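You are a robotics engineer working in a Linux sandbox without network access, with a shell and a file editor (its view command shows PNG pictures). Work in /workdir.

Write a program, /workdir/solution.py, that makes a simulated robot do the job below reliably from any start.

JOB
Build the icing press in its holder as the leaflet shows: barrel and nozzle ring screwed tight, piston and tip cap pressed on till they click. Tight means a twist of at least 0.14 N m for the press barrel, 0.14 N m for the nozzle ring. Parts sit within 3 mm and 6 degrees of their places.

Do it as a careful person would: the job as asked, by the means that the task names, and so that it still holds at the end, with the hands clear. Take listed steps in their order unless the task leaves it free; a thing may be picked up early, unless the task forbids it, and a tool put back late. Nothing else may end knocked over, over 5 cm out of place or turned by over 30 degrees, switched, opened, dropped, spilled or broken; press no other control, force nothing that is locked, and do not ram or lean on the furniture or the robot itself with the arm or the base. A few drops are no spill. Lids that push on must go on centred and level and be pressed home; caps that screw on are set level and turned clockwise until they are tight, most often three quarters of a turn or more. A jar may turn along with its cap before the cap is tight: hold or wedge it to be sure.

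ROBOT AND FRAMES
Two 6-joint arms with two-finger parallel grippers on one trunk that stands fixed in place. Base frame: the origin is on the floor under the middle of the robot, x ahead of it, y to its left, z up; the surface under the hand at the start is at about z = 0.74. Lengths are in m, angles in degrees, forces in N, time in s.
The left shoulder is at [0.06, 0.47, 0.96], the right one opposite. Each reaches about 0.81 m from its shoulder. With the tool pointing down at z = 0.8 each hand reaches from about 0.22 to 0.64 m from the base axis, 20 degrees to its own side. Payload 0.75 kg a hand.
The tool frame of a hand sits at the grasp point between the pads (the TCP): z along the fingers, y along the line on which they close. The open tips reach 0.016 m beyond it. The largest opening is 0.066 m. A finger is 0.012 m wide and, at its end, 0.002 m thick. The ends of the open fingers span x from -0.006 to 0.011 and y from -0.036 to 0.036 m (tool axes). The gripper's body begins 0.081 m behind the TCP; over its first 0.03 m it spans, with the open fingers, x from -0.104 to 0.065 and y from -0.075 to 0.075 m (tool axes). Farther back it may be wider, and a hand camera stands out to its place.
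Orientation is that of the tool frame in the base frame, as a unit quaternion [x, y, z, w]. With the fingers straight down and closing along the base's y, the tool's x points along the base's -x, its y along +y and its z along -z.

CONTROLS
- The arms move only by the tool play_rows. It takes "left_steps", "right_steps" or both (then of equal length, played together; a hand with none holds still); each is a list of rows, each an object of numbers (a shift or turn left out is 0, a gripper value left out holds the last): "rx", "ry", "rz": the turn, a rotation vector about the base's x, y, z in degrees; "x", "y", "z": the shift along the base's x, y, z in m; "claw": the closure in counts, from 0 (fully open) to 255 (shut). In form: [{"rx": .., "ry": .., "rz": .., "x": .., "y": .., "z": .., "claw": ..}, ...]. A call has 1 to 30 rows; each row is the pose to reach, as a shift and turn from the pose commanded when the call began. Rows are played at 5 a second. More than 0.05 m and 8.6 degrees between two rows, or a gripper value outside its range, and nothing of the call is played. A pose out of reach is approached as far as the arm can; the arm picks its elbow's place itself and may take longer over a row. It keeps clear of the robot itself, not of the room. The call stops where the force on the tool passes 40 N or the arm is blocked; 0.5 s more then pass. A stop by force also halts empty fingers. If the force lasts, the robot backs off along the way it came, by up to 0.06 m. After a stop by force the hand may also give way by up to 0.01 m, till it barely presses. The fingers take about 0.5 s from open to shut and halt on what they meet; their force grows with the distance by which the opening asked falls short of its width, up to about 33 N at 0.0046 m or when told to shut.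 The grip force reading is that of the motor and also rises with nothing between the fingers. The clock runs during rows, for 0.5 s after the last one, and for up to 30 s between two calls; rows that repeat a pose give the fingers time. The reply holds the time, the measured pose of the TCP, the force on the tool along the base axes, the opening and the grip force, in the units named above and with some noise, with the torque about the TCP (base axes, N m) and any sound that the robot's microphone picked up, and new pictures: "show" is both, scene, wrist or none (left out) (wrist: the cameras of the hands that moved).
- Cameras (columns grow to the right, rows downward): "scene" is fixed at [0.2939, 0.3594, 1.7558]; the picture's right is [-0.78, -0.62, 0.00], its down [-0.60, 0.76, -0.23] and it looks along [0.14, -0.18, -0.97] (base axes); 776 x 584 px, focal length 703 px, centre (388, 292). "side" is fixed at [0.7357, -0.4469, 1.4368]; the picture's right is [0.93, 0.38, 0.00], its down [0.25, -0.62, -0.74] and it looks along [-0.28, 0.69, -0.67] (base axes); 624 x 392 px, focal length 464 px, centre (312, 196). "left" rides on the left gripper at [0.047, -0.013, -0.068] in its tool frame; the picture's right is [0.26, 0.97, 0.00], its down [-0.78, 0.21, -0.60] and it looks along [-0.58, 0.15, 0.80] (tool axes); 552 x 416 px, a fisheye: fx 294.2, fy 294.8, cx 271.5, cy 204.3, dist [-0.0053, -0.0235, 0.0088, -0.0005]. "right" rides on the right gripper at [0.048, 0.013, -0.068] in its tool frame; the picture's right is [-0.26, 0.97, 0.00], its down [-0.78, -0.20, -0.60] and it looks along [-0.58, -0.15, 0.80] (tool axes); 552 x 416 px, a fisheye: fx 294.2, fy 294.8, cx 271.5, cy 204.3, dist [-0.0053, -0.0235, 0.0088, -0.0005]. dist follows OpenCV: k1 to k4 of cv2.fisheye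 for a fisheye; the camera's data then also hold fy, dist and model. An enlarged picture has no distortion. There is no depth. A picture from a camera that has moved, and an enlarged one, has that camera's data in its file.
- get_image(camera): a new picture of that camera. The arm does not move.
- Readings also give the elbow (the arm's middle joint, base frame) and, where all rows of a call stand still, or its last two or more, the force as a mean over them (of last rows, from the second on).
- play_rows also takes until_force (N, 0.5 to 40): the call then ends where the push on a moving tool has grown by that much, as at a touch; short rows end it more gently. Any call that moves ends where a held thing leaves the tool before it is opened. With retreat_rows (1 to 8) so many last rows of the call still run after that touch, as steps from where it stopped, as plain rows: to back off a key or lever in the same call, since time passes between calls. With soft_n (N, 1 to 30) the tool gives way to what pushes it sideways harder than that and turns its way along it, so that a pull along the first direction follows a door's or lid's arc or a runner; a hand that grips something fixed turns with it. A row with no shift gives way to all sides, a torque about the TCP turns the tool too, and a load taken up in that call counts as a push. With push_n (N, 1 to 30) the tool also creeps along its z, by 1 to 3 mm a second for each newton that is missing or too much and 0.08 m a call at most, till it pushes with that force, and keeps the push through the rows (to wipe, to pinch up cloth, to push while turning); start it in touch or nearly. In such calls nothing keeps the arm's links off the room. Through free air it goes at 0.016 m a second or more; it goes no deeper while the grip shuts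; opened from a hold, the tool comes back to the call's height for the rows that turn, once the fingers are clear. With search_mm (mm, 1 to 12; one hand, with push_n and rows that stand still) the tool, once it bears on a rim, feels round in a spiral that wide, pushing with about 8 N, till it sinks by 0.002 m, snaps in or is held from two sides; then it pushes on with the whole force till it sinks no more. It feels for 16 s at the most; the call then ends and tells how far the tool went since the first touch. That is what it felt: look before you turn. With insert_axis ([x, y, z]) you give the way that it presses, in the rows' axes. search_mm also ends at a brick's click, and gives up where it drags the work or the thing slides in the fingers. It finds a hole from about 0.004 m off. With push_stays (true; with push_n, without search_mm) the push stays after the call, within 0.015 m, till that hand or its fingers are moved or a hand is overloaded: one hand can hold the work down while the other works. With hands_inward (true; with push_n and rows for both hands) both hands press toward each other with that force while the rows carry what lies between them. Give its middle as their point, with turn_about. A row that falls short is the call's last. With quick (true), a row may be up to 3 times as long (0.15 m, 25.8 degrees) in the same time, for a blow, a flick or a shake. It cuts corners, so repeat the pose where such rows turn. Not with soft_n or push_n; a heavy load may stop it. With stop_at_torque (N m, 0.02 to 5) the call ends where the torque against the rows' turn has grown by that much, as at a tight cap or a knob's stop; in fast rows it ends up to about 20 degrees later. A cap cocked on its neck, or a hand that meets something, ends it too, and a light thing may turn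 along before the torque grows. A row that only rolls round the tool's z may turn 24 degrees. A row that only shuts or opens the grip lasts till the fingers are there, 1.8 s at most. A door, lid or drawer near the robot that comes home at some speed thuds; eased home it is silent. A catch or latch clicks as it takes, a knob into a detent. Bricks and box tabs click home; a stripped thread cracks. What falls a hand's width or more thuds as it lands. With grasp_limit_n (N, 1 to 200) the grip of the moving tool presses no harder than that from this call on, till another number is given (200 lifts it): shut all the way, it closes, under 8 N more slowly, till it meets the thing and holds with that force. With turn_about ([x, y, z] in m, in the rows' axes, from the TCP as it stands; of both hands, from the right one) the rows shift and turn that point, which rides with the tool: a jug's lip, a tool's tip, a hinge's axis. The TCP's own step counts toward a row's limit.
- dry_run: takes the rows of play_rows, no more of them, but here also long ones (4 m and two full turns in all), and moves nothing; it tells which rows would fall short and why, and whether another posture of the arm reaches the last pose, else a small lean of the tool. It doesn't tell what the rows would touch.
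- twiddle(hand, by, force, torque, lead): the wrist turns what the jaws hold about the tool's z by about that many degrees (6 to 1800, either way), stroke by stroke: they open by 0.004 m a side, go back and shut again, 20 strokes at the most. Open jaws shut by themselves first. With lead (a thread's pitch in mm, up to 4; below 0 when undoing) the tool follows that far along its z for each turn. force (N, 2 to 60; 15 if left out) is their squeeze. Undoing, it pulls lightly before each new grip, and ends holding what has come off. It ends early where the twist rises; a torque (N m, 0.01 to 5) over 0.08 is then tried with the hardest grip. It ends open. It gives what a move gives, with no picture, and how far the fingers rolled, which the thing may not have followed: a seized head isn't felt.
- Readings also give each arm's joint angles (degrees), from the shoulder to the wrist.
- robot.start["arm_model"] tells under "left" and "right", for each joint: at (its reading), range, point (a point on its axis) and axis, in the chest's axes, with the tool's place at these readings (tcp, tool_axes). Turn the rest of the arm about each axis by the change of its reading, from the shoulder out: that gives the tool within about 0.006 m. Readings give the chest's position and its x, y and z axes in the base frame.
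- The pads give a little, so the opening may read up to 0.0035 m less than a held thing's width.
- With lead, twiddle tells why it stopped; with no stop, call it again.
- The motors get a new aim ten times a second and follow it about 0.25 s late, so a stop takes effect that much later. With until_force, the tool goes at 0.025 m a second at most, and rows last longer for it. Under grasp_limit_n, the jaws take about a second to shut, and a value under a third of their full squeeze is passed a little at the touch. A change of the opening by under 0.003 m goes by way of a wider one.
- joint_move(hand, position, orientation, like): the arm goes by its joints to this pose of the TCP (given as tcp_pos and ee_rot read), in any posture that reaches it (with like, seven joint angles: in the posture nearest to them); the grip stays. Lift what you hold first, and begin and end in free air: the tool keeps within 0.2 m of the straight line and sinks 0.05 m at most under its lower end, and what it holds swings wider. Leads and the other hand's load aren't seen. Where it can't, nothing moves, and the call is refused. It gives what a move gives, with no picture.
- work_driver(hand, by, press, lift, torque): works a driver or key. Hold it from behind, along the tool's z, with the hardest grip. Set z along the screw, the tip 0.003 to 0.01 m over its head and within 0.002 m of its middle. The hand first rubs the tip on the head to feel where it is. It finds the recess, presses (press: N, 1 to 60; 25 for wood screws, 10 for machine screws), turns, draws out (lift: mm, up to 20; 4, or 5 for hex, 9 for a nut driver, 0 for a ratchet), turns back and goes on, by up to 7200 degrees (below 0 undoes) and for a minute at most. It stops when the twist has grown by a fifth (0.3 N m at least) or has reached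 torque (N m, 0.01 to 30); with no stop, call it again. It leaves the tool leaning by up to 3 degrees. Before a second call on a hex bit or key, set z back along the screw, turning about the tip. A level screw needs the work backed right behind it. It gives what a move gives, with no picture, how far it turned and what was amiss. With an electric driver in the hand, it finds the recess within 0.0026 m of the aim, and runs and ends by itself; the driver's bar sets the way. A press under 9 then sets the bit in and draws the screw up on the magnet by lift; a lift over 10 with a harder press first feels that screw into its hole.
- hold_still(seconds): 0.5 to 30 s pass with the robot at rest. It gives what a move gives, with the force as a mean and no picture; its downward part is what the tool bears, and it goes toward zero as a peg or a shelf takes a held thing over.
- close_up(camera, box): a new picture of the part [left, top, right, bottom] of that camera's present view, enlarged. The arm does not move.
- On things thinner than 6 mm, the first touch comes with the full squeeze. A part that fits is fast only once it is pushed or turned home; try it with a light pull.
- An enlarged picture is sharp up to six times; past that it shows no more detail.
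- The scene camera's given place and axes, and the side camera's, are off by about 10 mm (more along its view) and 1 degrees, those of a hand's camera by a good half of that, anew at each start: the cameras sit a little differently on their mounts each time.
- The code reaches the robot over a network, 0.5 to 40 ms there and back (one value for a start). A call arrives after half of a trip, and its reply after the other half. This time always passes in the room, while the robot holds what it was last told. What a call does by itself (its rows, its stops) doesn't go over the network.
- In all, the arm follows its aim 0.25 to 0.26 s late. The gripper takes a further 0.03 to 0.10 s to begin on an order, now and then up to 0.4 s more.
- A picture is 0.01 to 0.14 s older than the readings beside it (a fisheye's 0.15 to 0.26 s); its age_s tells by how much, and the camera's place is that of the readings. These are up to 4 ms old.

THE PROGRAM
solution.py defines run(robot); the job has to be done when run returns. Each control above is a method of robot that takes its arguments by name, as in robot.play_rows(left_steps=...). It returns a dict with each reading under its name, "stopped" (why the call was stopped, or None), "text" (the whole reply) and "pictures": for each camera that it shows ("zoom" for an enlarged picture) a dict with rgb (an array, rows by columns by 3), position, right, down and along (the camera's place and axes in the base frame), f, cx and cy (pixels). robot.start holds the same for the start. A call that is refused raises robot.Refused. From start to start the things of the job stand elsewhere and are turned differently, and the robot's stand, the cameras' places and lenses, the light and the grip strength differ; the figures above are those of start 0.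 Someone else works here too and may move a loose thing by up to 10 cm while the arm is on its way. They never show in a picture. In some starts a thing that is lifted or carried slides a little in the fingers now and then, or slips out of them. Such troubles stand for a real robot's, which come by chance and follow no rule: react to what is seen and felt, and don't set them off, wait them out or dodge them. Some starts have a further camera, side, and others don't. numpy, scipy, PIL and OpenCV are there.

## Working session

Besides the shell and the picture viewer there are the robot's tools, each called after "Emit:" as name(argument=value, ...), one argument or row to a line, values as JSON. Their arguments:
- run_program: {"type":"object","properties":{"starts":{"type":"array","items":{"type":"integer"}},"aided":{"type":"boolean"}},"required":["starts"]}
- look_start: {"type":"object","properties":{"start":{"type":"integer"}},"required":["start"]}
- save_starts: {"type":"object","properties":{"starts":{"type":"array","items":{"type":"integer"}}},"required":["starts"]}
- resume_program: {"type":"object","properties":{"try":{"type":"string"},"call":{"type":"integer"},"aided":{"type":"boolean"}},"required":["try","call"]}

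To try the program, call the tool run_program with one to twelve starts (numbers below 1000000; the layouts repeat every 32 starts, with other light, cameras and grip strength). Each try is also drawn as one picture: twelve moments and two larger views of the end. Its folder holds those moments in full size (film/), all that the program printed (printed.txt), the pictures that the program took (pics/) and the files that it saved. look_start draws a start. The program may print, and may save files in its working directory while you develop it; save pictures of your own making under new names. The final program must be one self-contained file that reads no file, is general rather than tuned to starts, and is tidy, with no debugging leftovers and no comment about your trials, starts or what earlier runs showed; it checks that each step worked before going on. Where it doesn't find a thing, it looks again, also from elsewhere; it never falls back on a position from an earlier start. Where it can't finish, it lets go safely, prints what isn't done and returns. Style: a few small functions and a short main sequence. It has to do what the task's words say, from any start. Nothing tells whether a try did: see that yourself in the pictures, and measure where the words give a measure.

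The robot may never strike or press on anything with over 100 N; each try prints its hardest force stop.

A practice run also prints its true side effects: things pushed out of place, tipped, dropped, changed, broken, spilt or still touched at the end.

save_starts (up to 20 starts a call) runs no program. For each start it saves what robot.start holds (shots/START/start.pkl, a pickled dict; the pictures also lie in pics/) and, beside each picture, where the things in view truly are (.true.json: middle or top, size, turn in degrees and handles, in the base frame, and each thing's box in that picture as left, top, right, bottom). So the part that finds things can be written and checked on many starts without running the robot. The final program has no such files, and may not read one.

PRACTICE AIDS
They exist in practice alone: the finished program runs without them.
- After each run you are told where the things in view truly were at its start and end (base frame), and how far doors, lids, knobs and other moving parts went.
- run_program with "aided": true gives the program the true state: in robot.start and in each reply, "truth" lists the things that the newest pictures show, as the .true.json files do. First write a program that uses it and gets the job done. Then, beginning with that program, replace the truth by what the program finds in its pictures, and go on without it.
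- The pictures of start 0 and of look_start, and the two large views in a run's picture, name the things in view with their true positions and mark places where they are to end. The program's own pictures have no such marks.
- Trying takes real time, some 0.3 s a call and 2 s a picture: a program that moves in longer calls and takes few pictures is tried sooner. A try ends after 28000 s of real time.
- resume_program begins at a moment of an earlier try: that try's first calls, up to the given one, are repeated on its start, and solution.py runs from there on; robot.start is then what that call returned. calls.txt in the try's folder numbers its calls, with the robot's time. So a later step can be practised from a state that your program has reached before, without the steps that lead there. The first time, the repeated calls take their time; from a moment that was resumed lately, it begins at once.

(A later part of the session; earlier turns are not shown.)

```bash
cd /workdir; cat src/a_*.py src/b_*.py src/c_*.py
```

```text
import contextlib
import itertools
from collections import namedtuple

import cv2
import numpy as np
from numpy.linalg import inv, norm
from scipy.linalg import block_diag
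from scipy.spatial import ConvexHull
from scipy.spatial.transform import Rotation

MM, DEG = 1e-3, np.pi / 180
TABLE = 0.74


# ---------------------------------------------------------------- poses and solids

def pose(place=(0, 0, 0), turn=(0, 0, 0)):
    """4x4 pose from a place and a rotation vector."""
    T = np.eye(4)
    T[:3, :3], T[:3, 3] = cv2.Rodrigues(np.array(turn, float))[0], place
    return T


def twist(T):
    """Place and rotation vector of a pose."""
    return np.r_[T[:3, 3], Rotation.from_matrix(T[:3, :3]).as_rotvec()]


def up(height):
    return pose((0, 0, height))


def yawed(angle):
    return pose(turn=(0, 0, angle))


def pitched(angle):
    return pose(turn=(0, angle, 0))


def upright(T):
    return pose(T[:3, 3], (0, 0, np.arctan2(T[1, 0], T[0, 0])))


def apply(T, points):
    return np.asarray(points, float) @ T[:3, :3].T + T[:3, 3]


def unit(v):
    return v / (norm(v, axis=-1, keepdims=True) + 1e-12)


def dot(a, b):
    return (a * b).sum(-1)


def wrap(angle, period=2 * np.pi):
    return (angle + period / 2) % period - period / 2


def round_axis(radius, height, angles):
    return np.stack(np.broadcast_arrays(radius * np.cos(angles), radius * np.sin(angles), height), -1)


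class Solid:
    """Samples along a solid's edges: corner, tangent, the two faces' normals, fillet, and whether it juts out.

    An edge whose fillet is given below 0 shows only where it lies on the outline.
    """

    def __init__(self, edges):
        columns = zip(*(np.broadcast_arrays(*edge) for edge in edges))
        self.corner, self.tangent, self.first, self.second, fillet, juts = map(np.vstack, columns)
        self.fillet, self.creased, self.juts = abs(fillet[:, :1]), fillet[:, 0] >= 0, juts[:, 0]
        self.middle = (self.corner.min(0) + self.corner.max(0)) / 2
        self.radius = norm(self.corner - self.middle, axis=1).max() + 3 * MM

    def contour(self, eye):
        """Rows of point, tangent, a point just outside, blur (0 on the outline) and whether it faces the eye."""
        ray, middle = self.corner - eye, self.first + self.second
        facing = (dot(self.first, ray) < 0).astype(int) + (dot(self.second, ray) < 0)
        across = unit(np.cross(self.tangent, ray))
        side = np.where(dot(across, middle) < 0, -1, 1)[:, None]
        outward = np.where((facing == 1)[:, None], side * across, unit(middle * [1, 1, 0.6]))
        point = self.corner + self.fillet * (outward - middle / (1 + dot(self.first, self.second))[:, None])
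        blur = (facing == 2) * (0.15 * MM + 0.25 * self.fillet[:, 0])
        shows = (facing == 1) & self.juts | (facing == 2) & self.creased
        return np.c_[point, side * self.tangent, self.corner + 0.25 * MM * outward, blur, shows]


class Lathe(Solid):
    """A solid of revolution. The profile (radius, height, fillet in mm) runs up the outside, then inward."""

    def __init__(self, *profile):
        profile = np.array(profile, float) * MM
        self.knots = profile[:, :2]
        self.steps = np.diff(self.knots, axis=0)
        self.normals = unit(self.steps[:, ::-1] * [1, -1])
        edges = []
        for (r, z, fillet), a, b in zip(profile[1:], self.normals, self.normals[1:]):
            phi = np.linspace(0, 2 * np.pi, 16 if r < 9 * MM else 48, endpoint=False)
            edges.append((round_axis(r, z, phi), round_axis(1, 0, phi + np.pi / 2), round_axis(*a, phi),
                          round_axis(*b, phi), fillet, a[0] * b[1] > a[1] * b[0]))
        super().__init__(edges)
        self.wall = np.array([[*(knot + share * step), *normal]
                              for knot, step, normal in zip(self.knots, self.steps, self.normals) if normal[0] > 0.8
                              for share in np.linspace(0, 1, 2 + int(norm(step) / (2.3 * MM)))[1:-1]])

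    def contour(self, eye):
        r, z, nr, nz = np.tile(self.wall, (2, 1)).T
        side = np.repeat([1, -1], len(self.wall))
        cosine = (nr * r + nz * (z - eye[2])) / (nr * norm(eye[:2]) + 1e-9)
        phi = np.arctan2(eye[1], eye[0]) + side * np.arccos(cosine.clip(-1, 1))
        point = round_axis(r, z, phi)
        limb = np.c_[point, -side[:, None] * round_axis(-nz, nr, phi), point + 0.25 * MM * round_axis(nr, nz, phi),
                     0 * r, abs(cosine) < 1]
        return np.vstack([super().contour(eye), limb])

    def hides(self, points, eye):
        """Whether the line from each point to the eye crosses the surface."""
        p, d = points[:, None], (eye - points)[:, None]
        (r, z), (dr, dz) = self.knots[:-1].T, self.steps.T + 1e-7
        base, slope = r * dz + dr * (p[..., 2] - z), dr * d[..., 2]
        a = dz ** 2 * dot(d[..., :2], d[..., :2]) - slope ** 2
        b = dz ** 2 * dot(p[..., :2], d[..., :2]) - base * slope
        c = dz ** 2 * dot(p[..., :2], p[..., :2]) - base ** 2
        with np.errstate(all="ignore"):
            t = (-b + np.multiply.outer([1, -1], np.sqrt(b * b - a * c))) / a
            share = (p[..., 2] + t * d[..., 2] - z) / dz
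        return ((t > 0) & (t < 1) & (share > 0) & (share < 1)).any((0, 2))


class Block(Solid):
    """A convex solid from its corners (mm)."""

    def __init__(self, corners, fillet=0.0):
        hull = ConvexHull(np.array(list(corners), float) * MM)
        self.planes, edges = hull.equations, []
        for (i, k), j in np.ndenumerate(hull.neighbors):
            first, second = self.planes[[i, j], :3]
            if i < j and first @ second < 0.985:
                a, b = hull.points[np.delete(hull.simplices[i], k)]
                count = 2 + int(1.9 * np.sqrt(norm(b - a) / MM) - 2.5)
                edges.append((np.linspace(a, b, max(count, 2))[1:-1], unit(b - a), first, second, fillet * MM, True))
        super().__init__(edges)

    def hides(self, points, eye):
        height = points @ self.planes[:, :3].T + self.planes[:, 3]
        rate = (eye - points) @ self.planes[:, :3].T + 1e-12
        t = -height / rate
        return np.where(rate < 0, t, 0).max(1).clip(0) < np.where(rate > 0, t, 1).min(1).clip(None, 1)


class Star(Solid):
    """A level eight-pointed edge (mm) whose wall faces outward (1) or inward (-1)."""

    def __init__(self, radius, wave, height, wall):
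        phi = np.arange(32) * np.pi / 16
        corner = round_axis(radius + wave * np.cos(8 * phi), height, phi) * MM
        tangent = unit(np.roll(corner, -1, 0) - np.roll(corner, 1, 0))
        super().__init__([(corner, tangent, np.cross(tangent, (0, 0, wall)), (0, 0, 1), 0, True)])

    def hides(self, points, eye):
        return np.zeros(len(points), bool)


def box(xs, ys, zs, fillet=0.0):
    return Block(itertools.product(xs, ys, zs), fillet)


class Frame:
    """A pose that rides on a parent frame, with the solids that stand in it."""

    def __init__(self, local, parent=None, solids=(), name=""):
        self.local, self.parent, self.solids, self.name = local, parent, solids, name
        self.doubt, self.in_sight, self.seen, self.home = None, 0, 0.0, None

    @property
    def T(self):
        return self.parent.T @ self.local if self.parent else self.local

    @property
    def place(self):
        return self.T[:3, 3]

    @property
    def stands(self):
        return self.T[2, 2] > 0.7

    def put(self, T, parent=None):
        self.local, self.parent = inv(parent.T) @ T if parent else T, parent

    def rides_on(self, other):
        return self is other or bool(self.parent and self.parent.rides_on(other))


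# ---------------------------------------------------------------- the things of the job

SOFT = -0.01
SOLIDS = {
    "holder": [box((-80, 80), (-55, 55), (1.9, 23.65), 2.8),
               Lathe((21.4, 23.7, 0), (21.4, 28.4, -0.5), (17.85, 28.4, -0.5), (17.85, 23.7, 0)),
               *(box((44.05 * s, 60.05 * s), (-15.9, 15.9), (21, 55.85), 1.6) for s in (1, -1)),
               *(Block([(s * x, t * y, z) for x in (44.05, 60.05) for y, z in ((7.8, 54), (16.1, 54), (16.1, 68), (10.2, 68))], -1)
                 for s in (1, -1) for t in (1, -1))],
    "plunger": [Lathe((0, 0.9, 0), (17, 0.9, 0), (17, 16.2, 1.3), (4, 16.2, SOFT), (4, 95.5, SOFT), (2.8, 98, 0), (0, 98, 0))],
    "head": [Lathe((4.4, 0, 0), (25.9, 0, SOFT), (27, 1.1, 0), (27, 9, 0), (26, 10, SOFT), (20.5, 10, SOFT), (20.5, 18.5, 0),
                   (19.1, 20, SOFT), (5.9, 20, SOFT), (4.4, 18.6, 0), (4.4, 0, 0)),
             box((-64, 64), (-8, 8), (0.5, 9), 1.9)],
    "piston": [Lathe((0, 9, 0), (4.4, 9, SOFT), (4.4, 0, 0.5), (18.55, 0, SOFT), (19.55, 1, 0), (19.55, 8.1, 0),
                     (13.55, 8.1, 0), (13.55, 16, SOFT), (12.05, 20, 0), (0, 20, 0))],
    "seal": [Lathe((14.3, 4, 0), (14.3, 1.2, 0), (20.3, 1.2, 0), (20.3, 6.8, 0), (19.1, 8, SOFT), (15.5, 8, SOFT),
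                   (14.3, 6.8, 0), (14.3, 4, 0))],
    "barrel": [Lathe((0, 80, 0), (22, 80, SOFT), (22, 0, 0.5), (25.9, 0, SOFT), (27, 1.15, 0), (27, 13.3, 0), (26, 14.4, SOFT), (23.95, 14.4, 0), (23.95, 83.4, SOFT),
                     (25, 83.4, 0), (25, 89.2, 0), (24.1, 90.1, SOFT), (16.5, 90.1, SOFT), (16.5, 101.2, 0),
                     (15.7, 102, SOFT), (12.55, 102, SOFT), (12.55, 105.2, 0), (11.7, 106, SOFT), (9.7, 106, SOFT),
                     (8.9, 105.2, 0), (8.9, 90, SOFT), (0, 90, 0))],
    "nozzle": [Lathe((0, 12, 0), (13, 12, SOFT), (13, 0, 0.5), (15.5, 0, SOFT), (16.25, 0.75, 0), (16.25, 3.8, 0.8), (14.3, 3.8, SOFT), (14.3, 11.2, SOFT),
                     (6.55, 40, 0)), Star(5.9, 0.78, 40.1, 1), Star(4.93, 0.65, 40.1, -1)],
    "ring": [Lathe((18, 8, 0), (18, 0, 0.5), (21.15, 0, SOFT), (22.1, 0.95, 0), (22.1, 18.05, 0.6), (14.8, 18.05, 0.5), (14.8, 15.85, 0),
                   (18, 15.85, SOFT), (18, 8, 0))],
    "cap": [Lathe((0, 17, 0), (10.6, 17, 0.5), (10.6, 0, 0.5), (12.1, 0, SOFT), (13, 0.9, 0), (13, 19.9, 1.4), (0, 19.9, 0))],
}
CLUTTER = {
    "leaflet": [Block([(x, y, z) for y in (-210, 210) for x, z in ((-96, 3), (-92, 0), (55, 265), (59, 262))], SOFT)],
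    "biscuit tin": [Lathe((0, 0, 0), (98, 0, 0), (98, 71, SOFT), (101, 71, 0), (101, 87, 0), (0, 87, 0))],
    "cake tin": [Lathe((0, 0, 0), (101, 0, 0), (104, 75, 0), (99, 75, 0), (98, 3, 0), (0, 3, 0))],
}
HEIGHT = {name: max(solid.corner[:, 2].max() for solid in solids) for name, solids in (SOLIDS | CLUTTER).items()}

# In the leaflet's order: width and height at which the fingertips take it, what it sits on, how high, and how it is made fast.
Part = namedtuple("Part", "name width grip base seat fastening")
PARTS = {name: Part(name, width * MM, grip * MM, base, seat * MM, fastening) for name, width, grip, base, seat, fastening in (
    ("plunger", 8, 72, "holder", 24, None),
    ("head", 41, 12, "holder", 56, None),
    ("piston", 27, 10, "plunger", 89, "press"),
    ("seal", 40.6, 2, "piston", 9, None),
    ("barrel", 48, 72, "head", 10, "screw"),
    ("nozzle", 28.6, 5.5, "barrel", 102, None),
    ("ring", 44.2, 4, "barrel", 91, "screw"),
    ("cap", 26, 4, "nozzle", 25, "press"))}

# A part that has fallen over: width and height at which it is pinched, by how many degrees the fingers may be askew,
# a tilt from which it rights itself, and the tilts at which it comes to rest.
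Fallen = namedtuple("Fallen", "width grip skew tilts")
FALLEN = {name: Fallen(width * MM, grip * MM, skew, np.array(tilts) * DEG) for name, width, grip, skew, *tilts in (
    ("plunger", 8, 50, 45, 15, 99),
    ("head", 54, 5, 30, 70, 180),
    ("piston", 39, 4.5, 30, 35, 122, 180),
    ("seal", 40.6, 4, 30, 30, 90),
    ("barrel", 48, 60, 15, 8, 92),
    ("nozzle", 31.5, 7, 45, 20, 105),
    ("ring", 44.2, 9, 30, 15, 90, 180),
    ("cap", 26, 10, 30, 15, 90, 180))}


# ---------------------------------------------------------------- pictures and edge fitting

class View:
    """A picture together with the frame of the camera that took it."""

    def __init__(self, picture, camera):
        self.camera, self.rgb, self.along = camera, picture["rgb"], np.array(picture["along"])
        self.lab = cv2.cvtColor(self.rgb.astype(np.float32) / 255, cv2.COLOR_RGB2Lab)
        self.focal = np.array([picture["f"], picture.get("fy", picture["f"])])
        self.centre = np.array([picture["cx"], picture["cy"]]) - 0.5
        self.fisheye = picture["dist"] if picture.get("model") == "fisheye" else None
        self.size = np.array(self.lab.shape[1::-1])

    def project(self, points):
        p = apply(inv(self.camera.T), points)
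        if self.fisheye is None:
            return self.centre + self.focal * p[..., :2] / np.maximum(p[..., 2:], 1e-4)
        angle = np.arctan2(norm(p[..., :2], axis=-1, keepdims=True), p[..., 2:])
        bend = np.polyval([*self.fisheye[::-1], 1], np.minimum(angle, 1.5) ** 2)
        return self.centre + self.focal * unit(p[..., :2]) * angle * bend

    def ray(self, pixel):
        """Direction in the room of a pixel."""
        flat = (np.asarray(pixel) - self.centre) / self.focal
        if self.fisheye is not None:
            angle = norm(flat)
            for _ in range(5):
                angle = norm(flat) / np.polyval([*self.fisheye[::-1], 1], angle ** 2)
            flat = unit(flat) * np.tan(angle)
        return self.camera.T[:3, :3] @ unit(np.r_[flat, 1])

    def on_level(self, pixel, height):
        eye, ray = self.camera.T[:3, 3], self.ray(pixel)
        return eye + ray * (height - eye[2]) / min(ray[2], -0.02)

    def shows(self, pixels):
        inside = ((pixels > 3) & (pixels < self.size - 4)).all(-1)
        return inside if self.fisheye is None else inside & (norm((pixels - self.centre) / self.focal, axis=-1) < 1)

    def scale(self, points):
        """Pixels per metre at these points."""
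        return self.focal[0] / norm(points - self.camera.T[:3, 3], axis=-1)


def hidden(points, eye, bodies):
    mask = np.zeros(len(points), bool)
    rays = unit(points - eye)
    for body in bodies:
        T = body.T
        for solid in body.solids:
            middle = apply(T, solid.middle) - eye
            near = middle @ middle - (rays @ middle) ** 2 < solid.radius ** 2
            if near.any():
                mask[near] |= solid.hides(apply(inv(T), points[near]), apply(inv(T), eye))
    return mask


class Trace:
    """The edges of one body that a view should show, and the picture's edges found near them."""

    def __init__(self, view, body, others=()):
        self.view, self.body = view, body
        eye = view.camera.T[:3, 3]
        rows = np.vstack([solid.contour(apply(inv(body.T), eye)) for solid in body.solids])
        keep = np.flatnonzero((rows[:, 10] > 0) & view.shows(view.project(apply(body.T, rows[:, :3]))))
        self.keep = keep[~hidden(apply(body.T, rows[keep, 6:9]), eye, {body, *others})]
        self.points, self.tangents, self.blur = rows[self.keep, :3], rows[self.keep, 3:6], rows[self.keep, 9]
        self.pixels = self.now()
        along = unit(view.project(apply(body.T, self.points + 0.1 * MM * self.tangents)) - self.pixels)
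        self.normals = along[:, ::-1] * [1, -1]
        self.scale = view.scale(apply(body.T, self.points))

    def now(self):
        return self.view.project(apply(self.body.T, self.points))

    def measure(self, reach):
        """Finds the picture's edges within reach (m) across each sample: their offsets (px) and clearness."""
        scale = np.median(self.scale)
        step = max(reach * scale / 12, 0.6)
        smooth = cv2.GaussianBlur(self.view.lab, (0, 0), max(0.6 * step, 0.7, 0.2 * MM * scale))
        across = self.pixels[:, None] + (step * np.arange(-14, 15))[:, None] * self.normals[:, None]
        along = (self.normals[:, ::-1] * [1, -1])[:, None] * max(0.25 * MM * scale, 0.7)
        strip = np.mean([cv2.remap(smooth, (across + k * along).astype(np.float32), None, cv2.INTER_LINEAR,
                                   borderMode=cv2.BORDER_REPLICATE) for k in range(-2, 3)], 0)
        slope = norm(strip[:, 2:] - strip[:, :-2], axis=-1) / min(step, 1) * max(0.2 * MM * scale, 1)
        before, peak, after = slope[:, :-2], slope[:, 1:-1], slope[:, 2:]
        grain = 0.3 + 3 * np.quantile(slope, 0.3)
        is_edge = (peak > before) & (peak >= after) & (peak > grain)
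        self.offsets = step * (np.arange(-12, 13) + is_edge * (after - before) / (4 * peak - 2 * (before + after) + 1e-9))
        self.clearness = is_edge * peak ** 2 / (peak ** 2 + 3 * grain ** 2) * np.sqrt(peak / (peak.max(1, keepdims=True) + 1e-9))
        return self

    def misfit(self, slack):
        """For each sample, the way (m) to the likeliest edge, and how far that edge is believed."""
        moved = dot(self.now() - self.pixels, self.normals)
        gaps = (self.offsets - moved[:, None]) / self.scale[:, None]
        belief = self.clearness * np.exp(-0.5 * (gaps / self.spread(slack)[:, None]) ** 2)
        best = np.arange(len(gaps)), belief.argmax(1)
        return gaps[best], belief[best] / (belief[best] + 0.15)

    def spread(self, slack):
        return np.sqrt(slack ** 2 + self.blur ** 2 + (0.6 / self.scale) ** 2)

    def slopes(self, frames):
        """How the samples move across their edges (m) with a small twist of each frame."""
        points = apply(self.body.T, self.points)
        pixels = self.view.project(points)
        pull = np.stack([dot(self.view.project(points + 1e-5 * axis) - pixels, self.normals)
                         for axis in np.eye(3)], 1) / (1e-5 * self.scale[:, None])
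        columns = []
        for frame in frames:
            sign, T = self.body.rides_on(frame) - self.view.camera.rides_on(frame), frame.T
            columns += [sign * pull @ T[:3, :3], sign * np.cross(points - T[:3, 3], pull) @ T[:3, :3]]
        return np.hstack(columns)


def doubt(place, turn, T=np.eye(4)):
    """Covariance of a pose, from standard deviations in mm and degrees: along its own axes, or the room's if it is given as T."""
    R = block_diag(T[:3, :3], T[:3, :3])
    return R.T @ np.diag(np.r_[np.ones(3) * place * MM, np.ones(3) * turn * DEG] + 1e-6) ** 2 @ R


def fit(views, bodies, doubts, others=(), reaches=(3, 1.2), believed=None):
    """Moves the frames in doubts, which are believed to lie about where they are, till the bodies match the views.

    Leaves in each frame its remaining doubt, and in each body how many edge samples were in sight and the share seen.
    """
    frames = list(doubts)
    before = [(believed or {}).get(frame, frame.local) for frame in frames]
    stiffness = block_diag(*(inv(doubts[frame]) for frame in frames))
    for reach in np.array(reaches) * MM:
        traces = [Trace(view, body, [*bodies, *others]) for view in views for body in bodies]
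        traces = [trace.measure(reach) for trace in traces if len(trace.points) > 3]
        for slack in reach * np.array([0.5, 0.35, 0.25, 0.18, 0.14, 0.14]):
            drift = np.concatenate([twist(inv(old) @ frame.local) for old, frame in zip(before, frames)])
            normal, pull = stiffness.copy(), -stiffness @ drift
            for trace in traces:
                gaps, belief = trace.misfit(slack)
                slopes, weight = trace.slopes(frames), 0.3 * belief / trace.spread(slack) ** 2
                normal += slopes.T @ (slopes * weight[:, None])
                pull += slopes.T @ (weight * gaps)
            for frame, step in zip(frames, np.linalg.solve(normal, pull).reshape(-1, 6)):
                frame.local = frame.local @ pose(step[:3], step[3:])
    for i, frame in enumerate(frames):
        frame.doubt = inv(normal)[6 * i:6 * i + 6, 6 * i:6 * i + 6]
    for body in bodies:
        belief = np.concatenate([[]] + [trace.misfit(reach / 6)[1] for trace in traces if trace.body is body])
        body.in_sight, body.seen = len(belief), (belief > 0.5).sum() / (len(belief) + 8)


def refit(views, body, believed, leeway, others):
    """Fits one body afresh from several first guesses within its leeway, and keeps the best match."""
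    size = np.r_[1, 1, 1, [body.solids[0].radius] * 3]
    spans, axes = np.linalg.eigh(leeway * np.outer(size, size))
    steps = [sign * np.sqrt(span) * axis / size for span, axis in zip(spans, axes.T) if span > MM ** 2 for sign in (1.2, -1.2)]
    guesses = [(believed, (2, 1.2)), (believed, (12, 7, 4, 2, 1.2))] + [(believed @ pose(s[:3], s[3:]), (4, 2, 1.2)) for s in steps]
    results = [(body.seen + 0.02, body.local)]
    for body.local, reaches in guesses:
        fit(views, [body], {body: leeway}, others, reaches, {body: believed})
        results.append((body.seen, body.local))
    body.seen, body.local = max(results, key=lambda result: result[0])


def reverse(views, body, others):
    """Turns a body end for end if one of its ends is in view and more of its edges are seen that way. Tells whether it did."""
    twin = Frame(body.T @ up(HEIGHT[body.name]) @ pitched(np.pi), None, body.solids)
    fit(views, [twin], {twin: doubt(2, 2)}, [other for other in others if other is not body], (5, 3, 1.2))
    gain = (twin.seen - 0.5) * twin.in_sight - (body.seen - 0.5) * body.in_sight
    if twin.seen > 0.55 and gain > 20 and abs(body.T[:3, 2] @ unit(body.place - views[0].camera.place)) > 0.35:
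        body.put(twin.T)
        return True
    return False


class EdgeMap:
    """A view's edges at a coarse grain (px), sorted by direction, for sliding outlines over."""

    def __init__(self, view, grain, mask=None):
        self.grain = max(grain, 1)
        small = cv2.resize(cv2.GaussianBlur(view.lab, (0, 0), 0.6 * self.grain), None,
                           fx=1 / self.grain, fy=1 / self.grain, interpolation=cv2.INTER_LINEAR)
        gx, gy = cv2.Sobel(small, -1, 1, 0) / 4, cv2.Sobel(small, -1, 0, 1) / 4
        across = np.array([norm(gx * np.cos(a) + gy * np.sin(a), axis=-1) for a in np.arange(12) * 15 * DEG])
        strongest = across.max(0)
        level = 2 + 1.5 * cv2.GaussianBlur(strongest, (0, 0), 3)
        self.maps = ((across - 1.5 * np.roll(across, 6, 0)).clip(0) / (strongest + level)).astype(np.float32)
        if mask is not None:
            self.maps *= cv2.resize(mask, small.shape[1::-1])

    def slide(self, traces, reach):
        """The best score of the traces' outline within reach (px), and the shift (px) that gives it."""
        cells = np.rint((np.vstack([t.pixels for t in traces]) + 0.5) / self.grain - 0.5).astype(int)
        normals = np.vstack([t.normals for t in traces])
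        turns = np.rint(np.arctan2(normals[:, 1], normals[:, 0]) / (15 * DEG)).astype(int) % 12
        n, (_, height, width) = int(reach / self.grain) + 1, self.maps.shape
        total = np.zeros((2 * n + 1, 2 * n + 1), np.float32)
        for (x, y), turn in zip(cells.tolist(), turns.tolist()):
            x0, y0, x1, y1 = max(x - n, 0), max(y - n, 0), min(x + n + 1, width), min(y + n + 1, height)
            total[y0 - y + n:y1 - y + n, x0 - x + n:x1 - x + n] += self.maps[turn, y0:y1, x0:x1]
        _, score, _, best = cv2.minMaxLoc(total)
        return score / (len(cells) + 10), (np.array(best) - n) * self.grain


def slide_body(view, body, starts, reach, grain, mask=None, others=()):
    """Score and pose of the body's best match at the same height and within reach (m) of each pose, best first."""
    edges, results = EdgeMap(view, grain * np.median([view.scale(start[:3, 3]) for start in starts]), mask), []
    for start in starts:
        trace = Trace(view, Frame(start, None, body.solids), others)
        if len(trace.points):
            middle = apply(start, trace.points.mean(0))
            score, shift = edges.slide([trace], reach * view.scale(middle))
            results.append((score, pose(view.on_level(view.project(middle) + shift, middle[2]) - middle) @ start))
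    return sorted(results, key=lambda result: -result[0])


def slide_camera(view, carrier, bodies, others, reach, grain, rolls=(0,)):
    """Turns the frame that carries the camera, by up to reach (rad), till the bodies match best."""
    start, eye, middle = carrier.T, view.camera.T[:3, 3], np.mean([body.T[:3, 3] for body in bodies], 0)
    edges, results = EdgeMap(view, grain * view.scale(middle)), []
    for roll in rolls:
        carrier.put(pose(eye, roll * unit(middle - eye)) @ pose(-eye) @ start)
        score, shift = edges.slide([Trace(view, body, [*bodies, *others]) for body in bodies], reach * view.focal[0])
        turn = np.cross(view.ray(view.project(middle) + shift), unit(middle - eye))
        results.append((score, pose(eye, turn) @ pose(-eye) @ carrier.T))
    score, best = max(results, key=lambda result: result[0])
    carrier.put(best)
    return score


def camera_pose(picture):
    T = pose(picture["position"])
    T[:3, :3] = Rotation.from_matrix(np.c_[picture["right"], picture["down"], picture["along"]]).as_matrix()
    return T
```

```bash
cd /workdir; cat src/d_*.py src/e_*.py
```

```text
# ---------------------------------------------------------------- the arms

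UPPER, FORE, HAND = 0.30585, 0.3, 0.19975
SENSE, CRANK = {"left": [-1, 1, 1, -1, 1, -1], "right": 1}, np.array([0, 11.228, -11.228, 0, 0, 0]) * DEG
LOWEST, HIGHEST = np.array([[-165, -85, 16, -165, 14, -166], [165, 79, 160, 165, 121, 166]]) * DEG
SLACK = np.array([0.19, 0.62, 0.42, 0.12, 0.1, 0.18]) * DEG
STIFFNESS = np.array([200, 200, 240, 55, 80, 30])
OPEN, TIP = 66 * MM, np.array([4.3, 0, 16]) * MM
FINGERS = {s: [Block([(x, s * y, z) for x, z, ys in ((-0.8, 16, (0, 1.05)), (9.4, 16, (0, 1.05)), (-23.15, -48, (6.07, 28.3)),
                                                     (22.4, -48, (6.07, 28.3))) for y in ys], SOFT)] for s in (1, -1)}
KNUCKLES = {s: [Block([(x, s * y, z) for x, z, thick in ((0, -32, 21), (20, -32, 21), (33, -47, 26), (33, -81, 27), (0, -81, 27))
                       for y in (2, thick)]), box((-29, 20), (2 * s, 27 * s), (-81, -46))] for s in (1, -1)}


class Setback(Exception):
    """A step did not work out."""


def links(shoulder, q):
    """Poses of the upper arm, the forearm and the tool."""
    upper = pose(shoulder, (0, 0, q[0])) @ pitched(q[1])
    fore = upper @ pose((0, 0, UPPER), (0, q[2], 0))
    return upper, fore, fore @ pose((0, 0, FORE), (0, 0, q[3])) @ pitched(q[4]) @ pose((0, 0, HAND), (0, 0, q[5]))


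def joints(shoulder, T):
    """Joint angles, elbow up, for a pose of the tool; one out of reach is approached."""
    wrist = T[:3, 3] - HAND * T[:3, 2] - shoulder
    elbow = np.arccos(min((wrist @ wrist - UPPER ** 2 - FORE ** 2) / (2 * UPPER * FORE), np.cos(12 * DEG)))
    lift = np.arctan2(norm(wrist[:2]), wrist[2]) - np.arctan2(FORE * np.sin(elbow), UPPER + FORE * np.cos(elbow))
    swing = np.arctan2(wrist[1], wrist[0])
    R = (yawed(swing) @ pitched(lift + elbow)).T @ T
    return np.array([swing, lift, elbow, np.arctan2(R[1, 2], R[0, 2]), np.arccos(R[2, 2].clip(-1, 1)), np.arctan2(R[2, 1], -R[2, 0])])


def levers(shoulder, q, point):
    """How a point of the tool shifts, and how the tool turns, with each joint (columns)."""
    upper, fore, tool = links(shoulder, q)
    wrist = apply(fore, (0, 0, FORE))
    axes = np.array([(0, 0, 1), upper[:3, 1], fore[:3, 1], fore[:3, 2], (fore @ yawed(q[3]))[:3, 1], tool[:3, 2]])
    return np.c_[np.cross(axes, point - np.array([shoulder, shoulder, fore[:3, 3], wrist, wrist, wrist])), axes].T


def stride(a, b):
    """The step between two postures as a share of the longest that a row may make."""
    step = twist(inv(links((0, 0, 0), a)[2]) @ links((0, 0, 0), b)[2])
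    return max(norm(step[:3]) / 0.047, norm(step[3:]) / (8.2 * DEG))


def sag(q):
    """How far the arm's weight bends each joint away from its aim."""
    fore = FORE * np.sin(q[1] + q[2]) + 0.4 * HAND * np.sin(q[1] + q[2] + q[4])
    return np.array([0, 2.3 * (fore + UPPER * np.sin(q[1])), 1.9 * fore, 0, 0, 0]) * DEG


def derivative(T, varied):
    """Twists that lead from a pose to each of several poses, per 1e-4 of whatever was varied."""
    return np.array([twist(inv(T) @ other) for other in varied]).T / 1e-4


class Arm:
    """One arm. It learns from its camera how the tool's true pose differs from the read one, and steers by that."""

    ERROR = np.r_[[2.5 * DEG] * 6, 0.7, 0.7, [25 * MM] * 2, 12 * MM, [1 * MM] * 3, [0.5 * DEG] * 3]
    DRIFT = np.r_[[0.22 * DEG] * 6, 0, 0, [0.9 * MM] * 3, [0] * 6]

    def __init__(self, robot, side):
        self.robot, self.side, start = robot, side, robot.start
        self.shoulder = np.add(start["chest position"], start["arm_model"][side]["point"][1])
        self.error, self.error_doubt = 0 * self.ERROR, np.diag(self.ERROR ** 2)
        self.tool, self.point, self.trim, self.lean = Frame(pose()), TIP, np.zeros(6), np.zeros(6)
        self.q = self.aim = self.meant = None
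        self.clicked = False
        self.fingers = [Frame(pose(), self.tool, FINGERS[s], "finger") for s in (1, -1)]
        self.hand = self.fingers + [Frame(pose(), finger, KNUCKLES[s]) for finger, s in zip(self.fingers, (1, -1))]
        self.read(start)
        self.camera = Frame(inv(self.tool.T) @ camera_pose(start["pictures"][side]), self.tool)

    def true_pose(self, q, error=None):
        e = self.error if error is None else error
        bent = q + e[:6] + np.r_[0, e[6:8], 0, 0, 0] * sag(q)
        return links(self.shoulder + e[8:11], bent)[2] @ pose(e[11:14], e[14:])

    def joints_for(self, T):
        """The readings at which the tool truly has this pose."""
        e = self.error
        q = bent = joints(self.shoulder + e[8:11], T @ inv(pose(e[11:14], e[14:]))) - e[:6]
        for _ in range(2):
            q = bent - np.r_[0, e[6:8], 0, 0, 0] * sag(q)
        return q

    def reaches(self, T):
        """Whether the tool can go on to this pose within the joints' ranges, and without swinging round."""
        q = self.joints_for(T)
        return bool(((LOWEST < q) & (q < HIGHEST) & (abs(q - self.q) < 90 * DEG)).all())

    def leaned(self, T):
        """The pose, leaned about the working point by the few degrees that the elbow may need to reach it."""
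        point = apply(T, self.point)
        for _ in range(7):
            if self.joints_for(T)[2] < LOWEST[2]:
                T = pose(point, DEG * unit(np.cross(self.shoulder - point, T[:3, 2]))) @ pose(-point) @ T
        return T

    def doubt(self):
        slopes = self.error_slopes()
        return slopes @ self.error_doubt @ slopes.T

    def error_slopes(self):
        return derivative(self.true_pose(self.q), [self.true_pose(self.q, self.error + 1e-4 * e) for e in np.eye(len(self.error))])

    def learn(self):
        """Takes the tool's freshly fitted pose into the error model."""
        for _ in range(3):
            gain = self.error_doubt @ self.error_slopes().T @ inv(self.doubt())
            self.error = self.error + gain @ twist(inv(self.true_pose(self.q)) @ self.tool.T)
        self.error_doubt = self.error_doubt - gain @ (self.doubt() - self.tool.doubt - doubt(0.3, 0.1)) @ gain.T

    def read(self, reply):
        q = np.delete(reply[f"{self.side}_joint angles"], 2) * SENSE[self.side] * DEG + CRANK
        T = links(self.shoulder, q)[2]
        q += np.linalg.pinv(levers(self.shoulder, q, T[:3, 3])[:3]) @ (reply[f"{self.side}_tcp_pos"] - T[:3, 3])
        if self.q is not None:
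            self.error_doubt = self.error_doubt + np.diag(self.DRIFT ** 2) * min(norm(q - self.q), 1)
        self.q, self.width = q, reply[f"{self.side}_gripper_width"]
        self.clicked |= any(sound in (reply.get("heard") or "") for sound in ("snap", "click"))
        self.force, self.torque = np.array(reply[f"{self.side}_ft_force"]), np.array(reply[f"{self.side}_ft_torque"])
        self.tool.put(self.true_pose(q))
        for finger, s in zip(self.fingers, (1, -1)):
            finger.local = pose((0, s * self.width / 2, 0))
        if reply["stopped"]:
            self.aim, self.meant = q - sag(q), q
            raise Setback(f"the {self.side} arm stopped: {reply['stopped']}")

    def reset_aim(self, q):
        """A move by the joints, after which the commanded pose is known."""
        T = links(self.shoulder, q)[2]
        self.read(self.robot.joint_move(hand=self.side, position=T[:3, 3].tolist(),
                                        orientation=Rotation.from_matrix(T[:3, :3]).as_quat().tolist()))
        self.aim, self.meant = q, self.q

    def play(self, aims, claw=None, **options):
        """Commands these joint angles one after the other."""
        for first in range(0, len(aims), 30):
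            start, rows = links(self.shoulder, self.aim)[2], []
            for self.aim in aims[first:first + 30]:
                T = links(self.shoulder, self.aim)[2]
                step = np.r_[T[:3, 3] - start[:3, 3], twist(T @ inv(start))[3:] / DEG]
                rows.append(dict(zip(("x", "y", "z", "rx", "ry", "rz"), step.tolist())) | ({} if claw is None else {"claw": claw}))
            self.read(self.robot.play_rows(**{f"{self.side}_steps": rows}, **options))

    def glide(self, path, push=0.0, claw=None, **options):
        """Goes through these readings, aiming ahead of them by what weight and friction take, and by push."""
        aims = [self.aim]
        for q in np.add(path, self.trim):
            way = q - self.meant
            self.lean = (self.lean + way / (0.06 * DEG)).clip(-1, 1)
            count = 1 + int(max(abs(way)[:3].sum() / 3.6, abs(way).sum() / 8) / DEG)
            aims += [(p - sag(p) + SLACK * self.lean + push).clip(LOWEST - 2 * DEG, HIGHEST + 2 * DEG)
                     for p in np.linspace(self.meant, q, count + 1)[1:]]
            self.meant = q
        self.play([q for a, b in zip(aims, aims[1:]) for q in np.linspace(a, b, 2 + int(stride(a, b)))[1:]], claw, **options)

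    def miss(self, goal):
        """The shift of the working point, and the turn, that are left to this pose of the tool."""
        return apply(goal, self.point) - apply(self.tool.T, self.point), twist(goal @ inv(self.tool.T))[3:]

    def correct(self, shift, turn):
        turn = turn - turn.clip(-0.25 * DEG, 0.25 * DEG)
        step = np.linalg.solve(levers(self.shoulder, self.q, apply(links(self.shoulder, self.q)[2], self.point)), np.r_[shift, turn])
        self.trim = (self.trim + 0.6 * step).clip(-DEG, DEG)

    def settle(self, goal, within=0.4 * MM, tries=10):
        """Corrects in free air till the working point is in line with the goal."""
        for _ in range(tries):
            self.glide([self.joints_for(goal)])
            shift, turn = self.miss(goal)
            if norm(shift * [1, 1, 0.5]) < within and norm(turn) < 0.4 * DEG + 12 * within:
                return
            if self.force[2] > 14 and shift[2] < -3 * MM:
                raise Setback(f"the {self.side} hand meets something")
            self.correct(shift, turn)
        if norm(shift) > 12 * MM:
            raise Setback(f"the {self.side} arm falls short")

    def rest(self, claw=None, rows=1, **options):
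        """Takes the lead over friction out of the aim, so that the arm stands still."""
        self.lean *= 0
        self.glide([self.meant - self.trim] * rows, claw=claw, **options)

    def relax(self):
        """Aims where the arm is, so that it pushes no longer."""
        self.meant = self.q + self.trim
        self.rest()

    def open(self, width):
        self.rest(int(np.clip(255 * (1 - width / OPEN), 0, 255)), rows=4)

    def push_for(self, force):
        """By how much the aim has to lead for the working point to exert this force."""
        return force @ levers(self.shoulder, self.q, apply(links(self.shoulder, self.q)[2], self.point))[:3] / STIFFNESS

    def bear(self, goal, sink, force):
        """One step in touch with the work: in line with the goal, a little lower than now, and pushing down with the force."""
        goal = up(-self.miss(goal)[0][2] - sink) @ goal
        self.meant = self.q + self.trim
        self.glide([self.joints_for(goal)], self.push_for([0, 0, -force]))
        shift, turn = self.miss(goal)
        self.correct(shift * [0.5, 0.5, 0], turn * [0.5, 0.5, 0])

    def twisting(self):
        """The torque about the upright through the working point with which the work resists a clockwise turn."""
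        return (self.torque - np.cross(self.tool.T[:3, :3] @ self.point, self.force))[2]


# ---------------------------------------------------------------- what is where

class Bench:
    """The robot and what it knows about the things on the table."""

    def __init__(self, robot):
        self.robot = robot
        self.arms = [Arm(robot, side) for side in ("left", "right")]
        self.things = {name: Frame(pose(), None, solids, name) for name, solids in SOLIDS.items()}
        self.clutter = [Frame(pose(), None, solids, name) for name, solids in CLUTTER.items()]
        self.holder, self.done = self.things["holder"], []
        self.cameras = {name: Frame(camera_pose(robot.start["pictures"][name]))
                        for name in ("scene", "side") if name in robot.start["pictures"]}

    def known(self):
        return [thing for thing in self.things.values() if thing.home is not None]

    def held(self, arm):
        return [thing for thing in self.things.values() if thing.parent is arm.tool]

    def pick(self, arm, thing):
        """Notes that the fingers have closed on a thing."""
        thing.put(thing.T, arm.tool)
        thing.local = squared(thing.local, handle(thing).grip)

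    def release(self, thing, base):
        """Notes that a thing was let go on the table, or on a base, where it rights and centres itself."""
        thing.put(thing.T, base)
        if thing.stands:
            thing.local = upright(thing.local)
        if base:
            thing.local[:2, 3] = 0

    def tick_off(self, thing):
        self.done.append(thing)
        if PARTS[thing.name].fastening:
            thing.local = up(PARTS[thing.name].seat)

    def picture(self, name, camera):
        reply = self.robot.get_image(camera=name)
        return View(reply["pictures"][name], camera)

    def close_up(self, name, view, points, margin):
        """An enlarged view of these points and a margin (m) round them."""
        pixels = view.project(points)
        half = np.ptp(pixels, axis=0) / 2 + margin * view.scale(points).max()
        half = view.size * np.clip((half / view.size).max(), 1 / 12, 0.49)
        middle = ((pixels.min(0) + pixels.max(0)) / 2).clip(half, view.size - half)
        frame = np.r_[middle - half, middle + half].astype(int).tolist()
        return View(self.robot.close_up(camera=name, box=frame)["pictures"]["zoom"], view.camera)

    def overview(self, name):
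        """A picture from a fixed camera, whose pose is first brought in line with the things already known."""
        view = self.picture(name, self.cameras[name])
        if len(self.known()) > 3:
            slide_camera(view, view.camera, self.known(), (), 3 * DEG, 3 * MM, np.arange(-2, 3) * DEG)
            fit([view], self.known(), {view.camera: doubt(15, 1.5)}, (), (10, 6, 4))
        return view

    def leeway(self, thing):
        """How far a thing may be from where it is believed to be."""
        if thing is self.holder:
            return doubt((1.5, 1.5, 0.05), (0, 0, 1.5))
        if not thing.parent:
            return doubt((3, 3, 0.05), (0, 0, 12)) if thing.stands else doubt((3, 3, 0.4), (1.5, 1.5, 12), thing.T)
        if thing in self.done:
            play = 0.05 if PARTS[thing.name].fastening else 0.5
            return doubt((play, play, 0.05), (play, play, 12))
        if thing.rides_on(self.holder):
            return doubt((1.5, 1.5, 2), (3, 3, 12))
        nip = inv(thing.local) @ pose(TIP)
        R = nip[:3, :3]
        carry = np.block([[R, np.cross(nip[:3, 3], R, axis=0)], [0 * R, R]])
        return carry @ doubt((2.5, 0.3, 2.5), (0.8, 6, 2)) @ carry.T

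    def look(self, arm, *targets):
        """Fits the hand and all things to what the hand's camera shows, with a closer look at each target."""
        things = self.known()
        for thing in things:
            if thing in self.done or not thing.parent and thing.stands:
                thing.local = upright(thing.local)
                thing.local[2, 3] = PARTS[thing.name].seat if thing.parent else TABLE
            elif not thing.parent:
                thing.local = up(TABLE - corners(thing)[:, 2].min()) @ thing.local
        standing, doubts = [thing for thing in things if thing.parent is not arm.tool], {thing: self.leeway(thing) for thing in things}
        for _ in range(3):
            arm.rest()
            wide, doubts[arm.tool] = self.picture(arm.side, arm.camera), arm.doubt()
            believed = {frame: frame.local for frame in doubts}
            take_bearings(wide, arm, standing, things + arm.hand)
            views = [wide] + [self.close_up(arm.side, wide, corners(target), 5 * MM) for target in targets]
            if norm(wide.along - views[-1].along) < 0.1 * DEG:
                break
        fit([wide], standing, {frame: doubts[frame] for frame in doubts if not frame.parent}, things + arm.hand, (5, 3), believed)
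        fit(views, things, doubts, arm.hand, (2.5, 1.2), believed)
        if targets[0].seen < 0.85:
            refit(views, targets[0], believed[targets[0]], doubts[targets[0]], things + arm.hand)
            fit(views, things, doubts, arm.hand, (1.2,), believed)
        if any(thing.seen > 0.5 for thing in standing):
            arm.learn()
        else:
            for frame in [arm.tool, *standing]:
                frame.local = believed[frame]
        return views


def take_bearings(view, arm, landmarks, others):
    """Roughly places the tool by the landmarks in its camera's view, searching as widely as its pose is in doubt."""
    believed, leeway, results = arm.tool.local, arm.doubt(), []
    spread = np.sqrt(np.diag(leeway)) @ [1.5, 1.5, 1.5, 0.3, 0.3, 0.3]
    if spread > DEG:
        slide_camera(view, arm.tool, landmarks, others, 2.5 * spread, 3 * MM, spread * np.linspace(-1.5, 1.5, 7))
        for arm.tool.local, reaches in ((believed, (5,)), (arm.tool.local, (5,)), (arm.tool.local, (12, 5))):
            fit([view], landmarks, {arm.tool: leeway}, others, reaches, {arm.tool: believed})
            results.append((sum(thing.seen * thing.in_sight for thing in landmarks), arm.tool.local))
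        arm.tool.local = max(results, key=lambda result: result[0])[1]


def corners(thing, T=None):
    return apply(thing.T if T is None else T, np.vstack([solid.corner for solid in thing.solids]))


def middle(thing, T):
    return apply(T, (0, 0, HEIGHT[thing.name] / 2))


def handle(thing):
    return (PARTS if thing.stands else FALLEN)[thing.name]


def squared(T, height):
    """A part's pose in the tool's frame once the fingers, closing on it at this height, have centred and squared it."""
    nip = apply(T, (0, 0, height))
    return pose(nip * [1, 0, 1], np.arcsin(T[1, 2]) * unit(np.cross((0, 1, 0), T[:3, 2]))) @ pose(-nip) @ T


def resting(thing, turn, tilt):
    """The pose of a thing that is so turned and tilted and touches the level 0, with its middle over the origin."""
    T = yawed(turn) @ pitched(tilt)
    return pose(-np.r_[middle(thing, T)[:2], min(corners(thing, T)[:, 2].min(), 0)]) @ T


def find_mount(bench, arm):
    """Finds how the camera sits on the hand from where it sees the fingers."""
    view, given = bench.picture(arm.side, arm.camera), arm.camera.local
    edges = EdgeMap(view, 4)

    def match(shift):
        arm.camera.local = given @ pose(np.array(shift) * MM)
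        return edges.slide([Trace(view, finger, arm.hand) for finger in arm.fingers], 7)[0]

    match(max((s for s in itertools.product(range(-12, 13, 4), repeat=3) if np.abs(s).sum() <= 24), key=match))
    fit([view], arm.fingers, {arm.camera: doubt((4, 4, 8), 0.4)}, arm.hand, (8, 6, 4, 3, 2, 1.5, 1), {arm.camera: given})


def facing(arm, bearing, distance, height, turn=0.0, tilt=0.0):
    """A pose of the tool, told as seen from the shoulder."""
    return (pose((*arm.shoulder[:2], height), (0, 0, bearing)) @ pose((distance, 0, 0), (0, 0, turn)) @ pitched(np.pi - tilt))


def parked(arm, outward=15 * DEG):
    return facing(arm, np.sign(arm.shoulder[1]) * outward, 0.22, 1.02)
```

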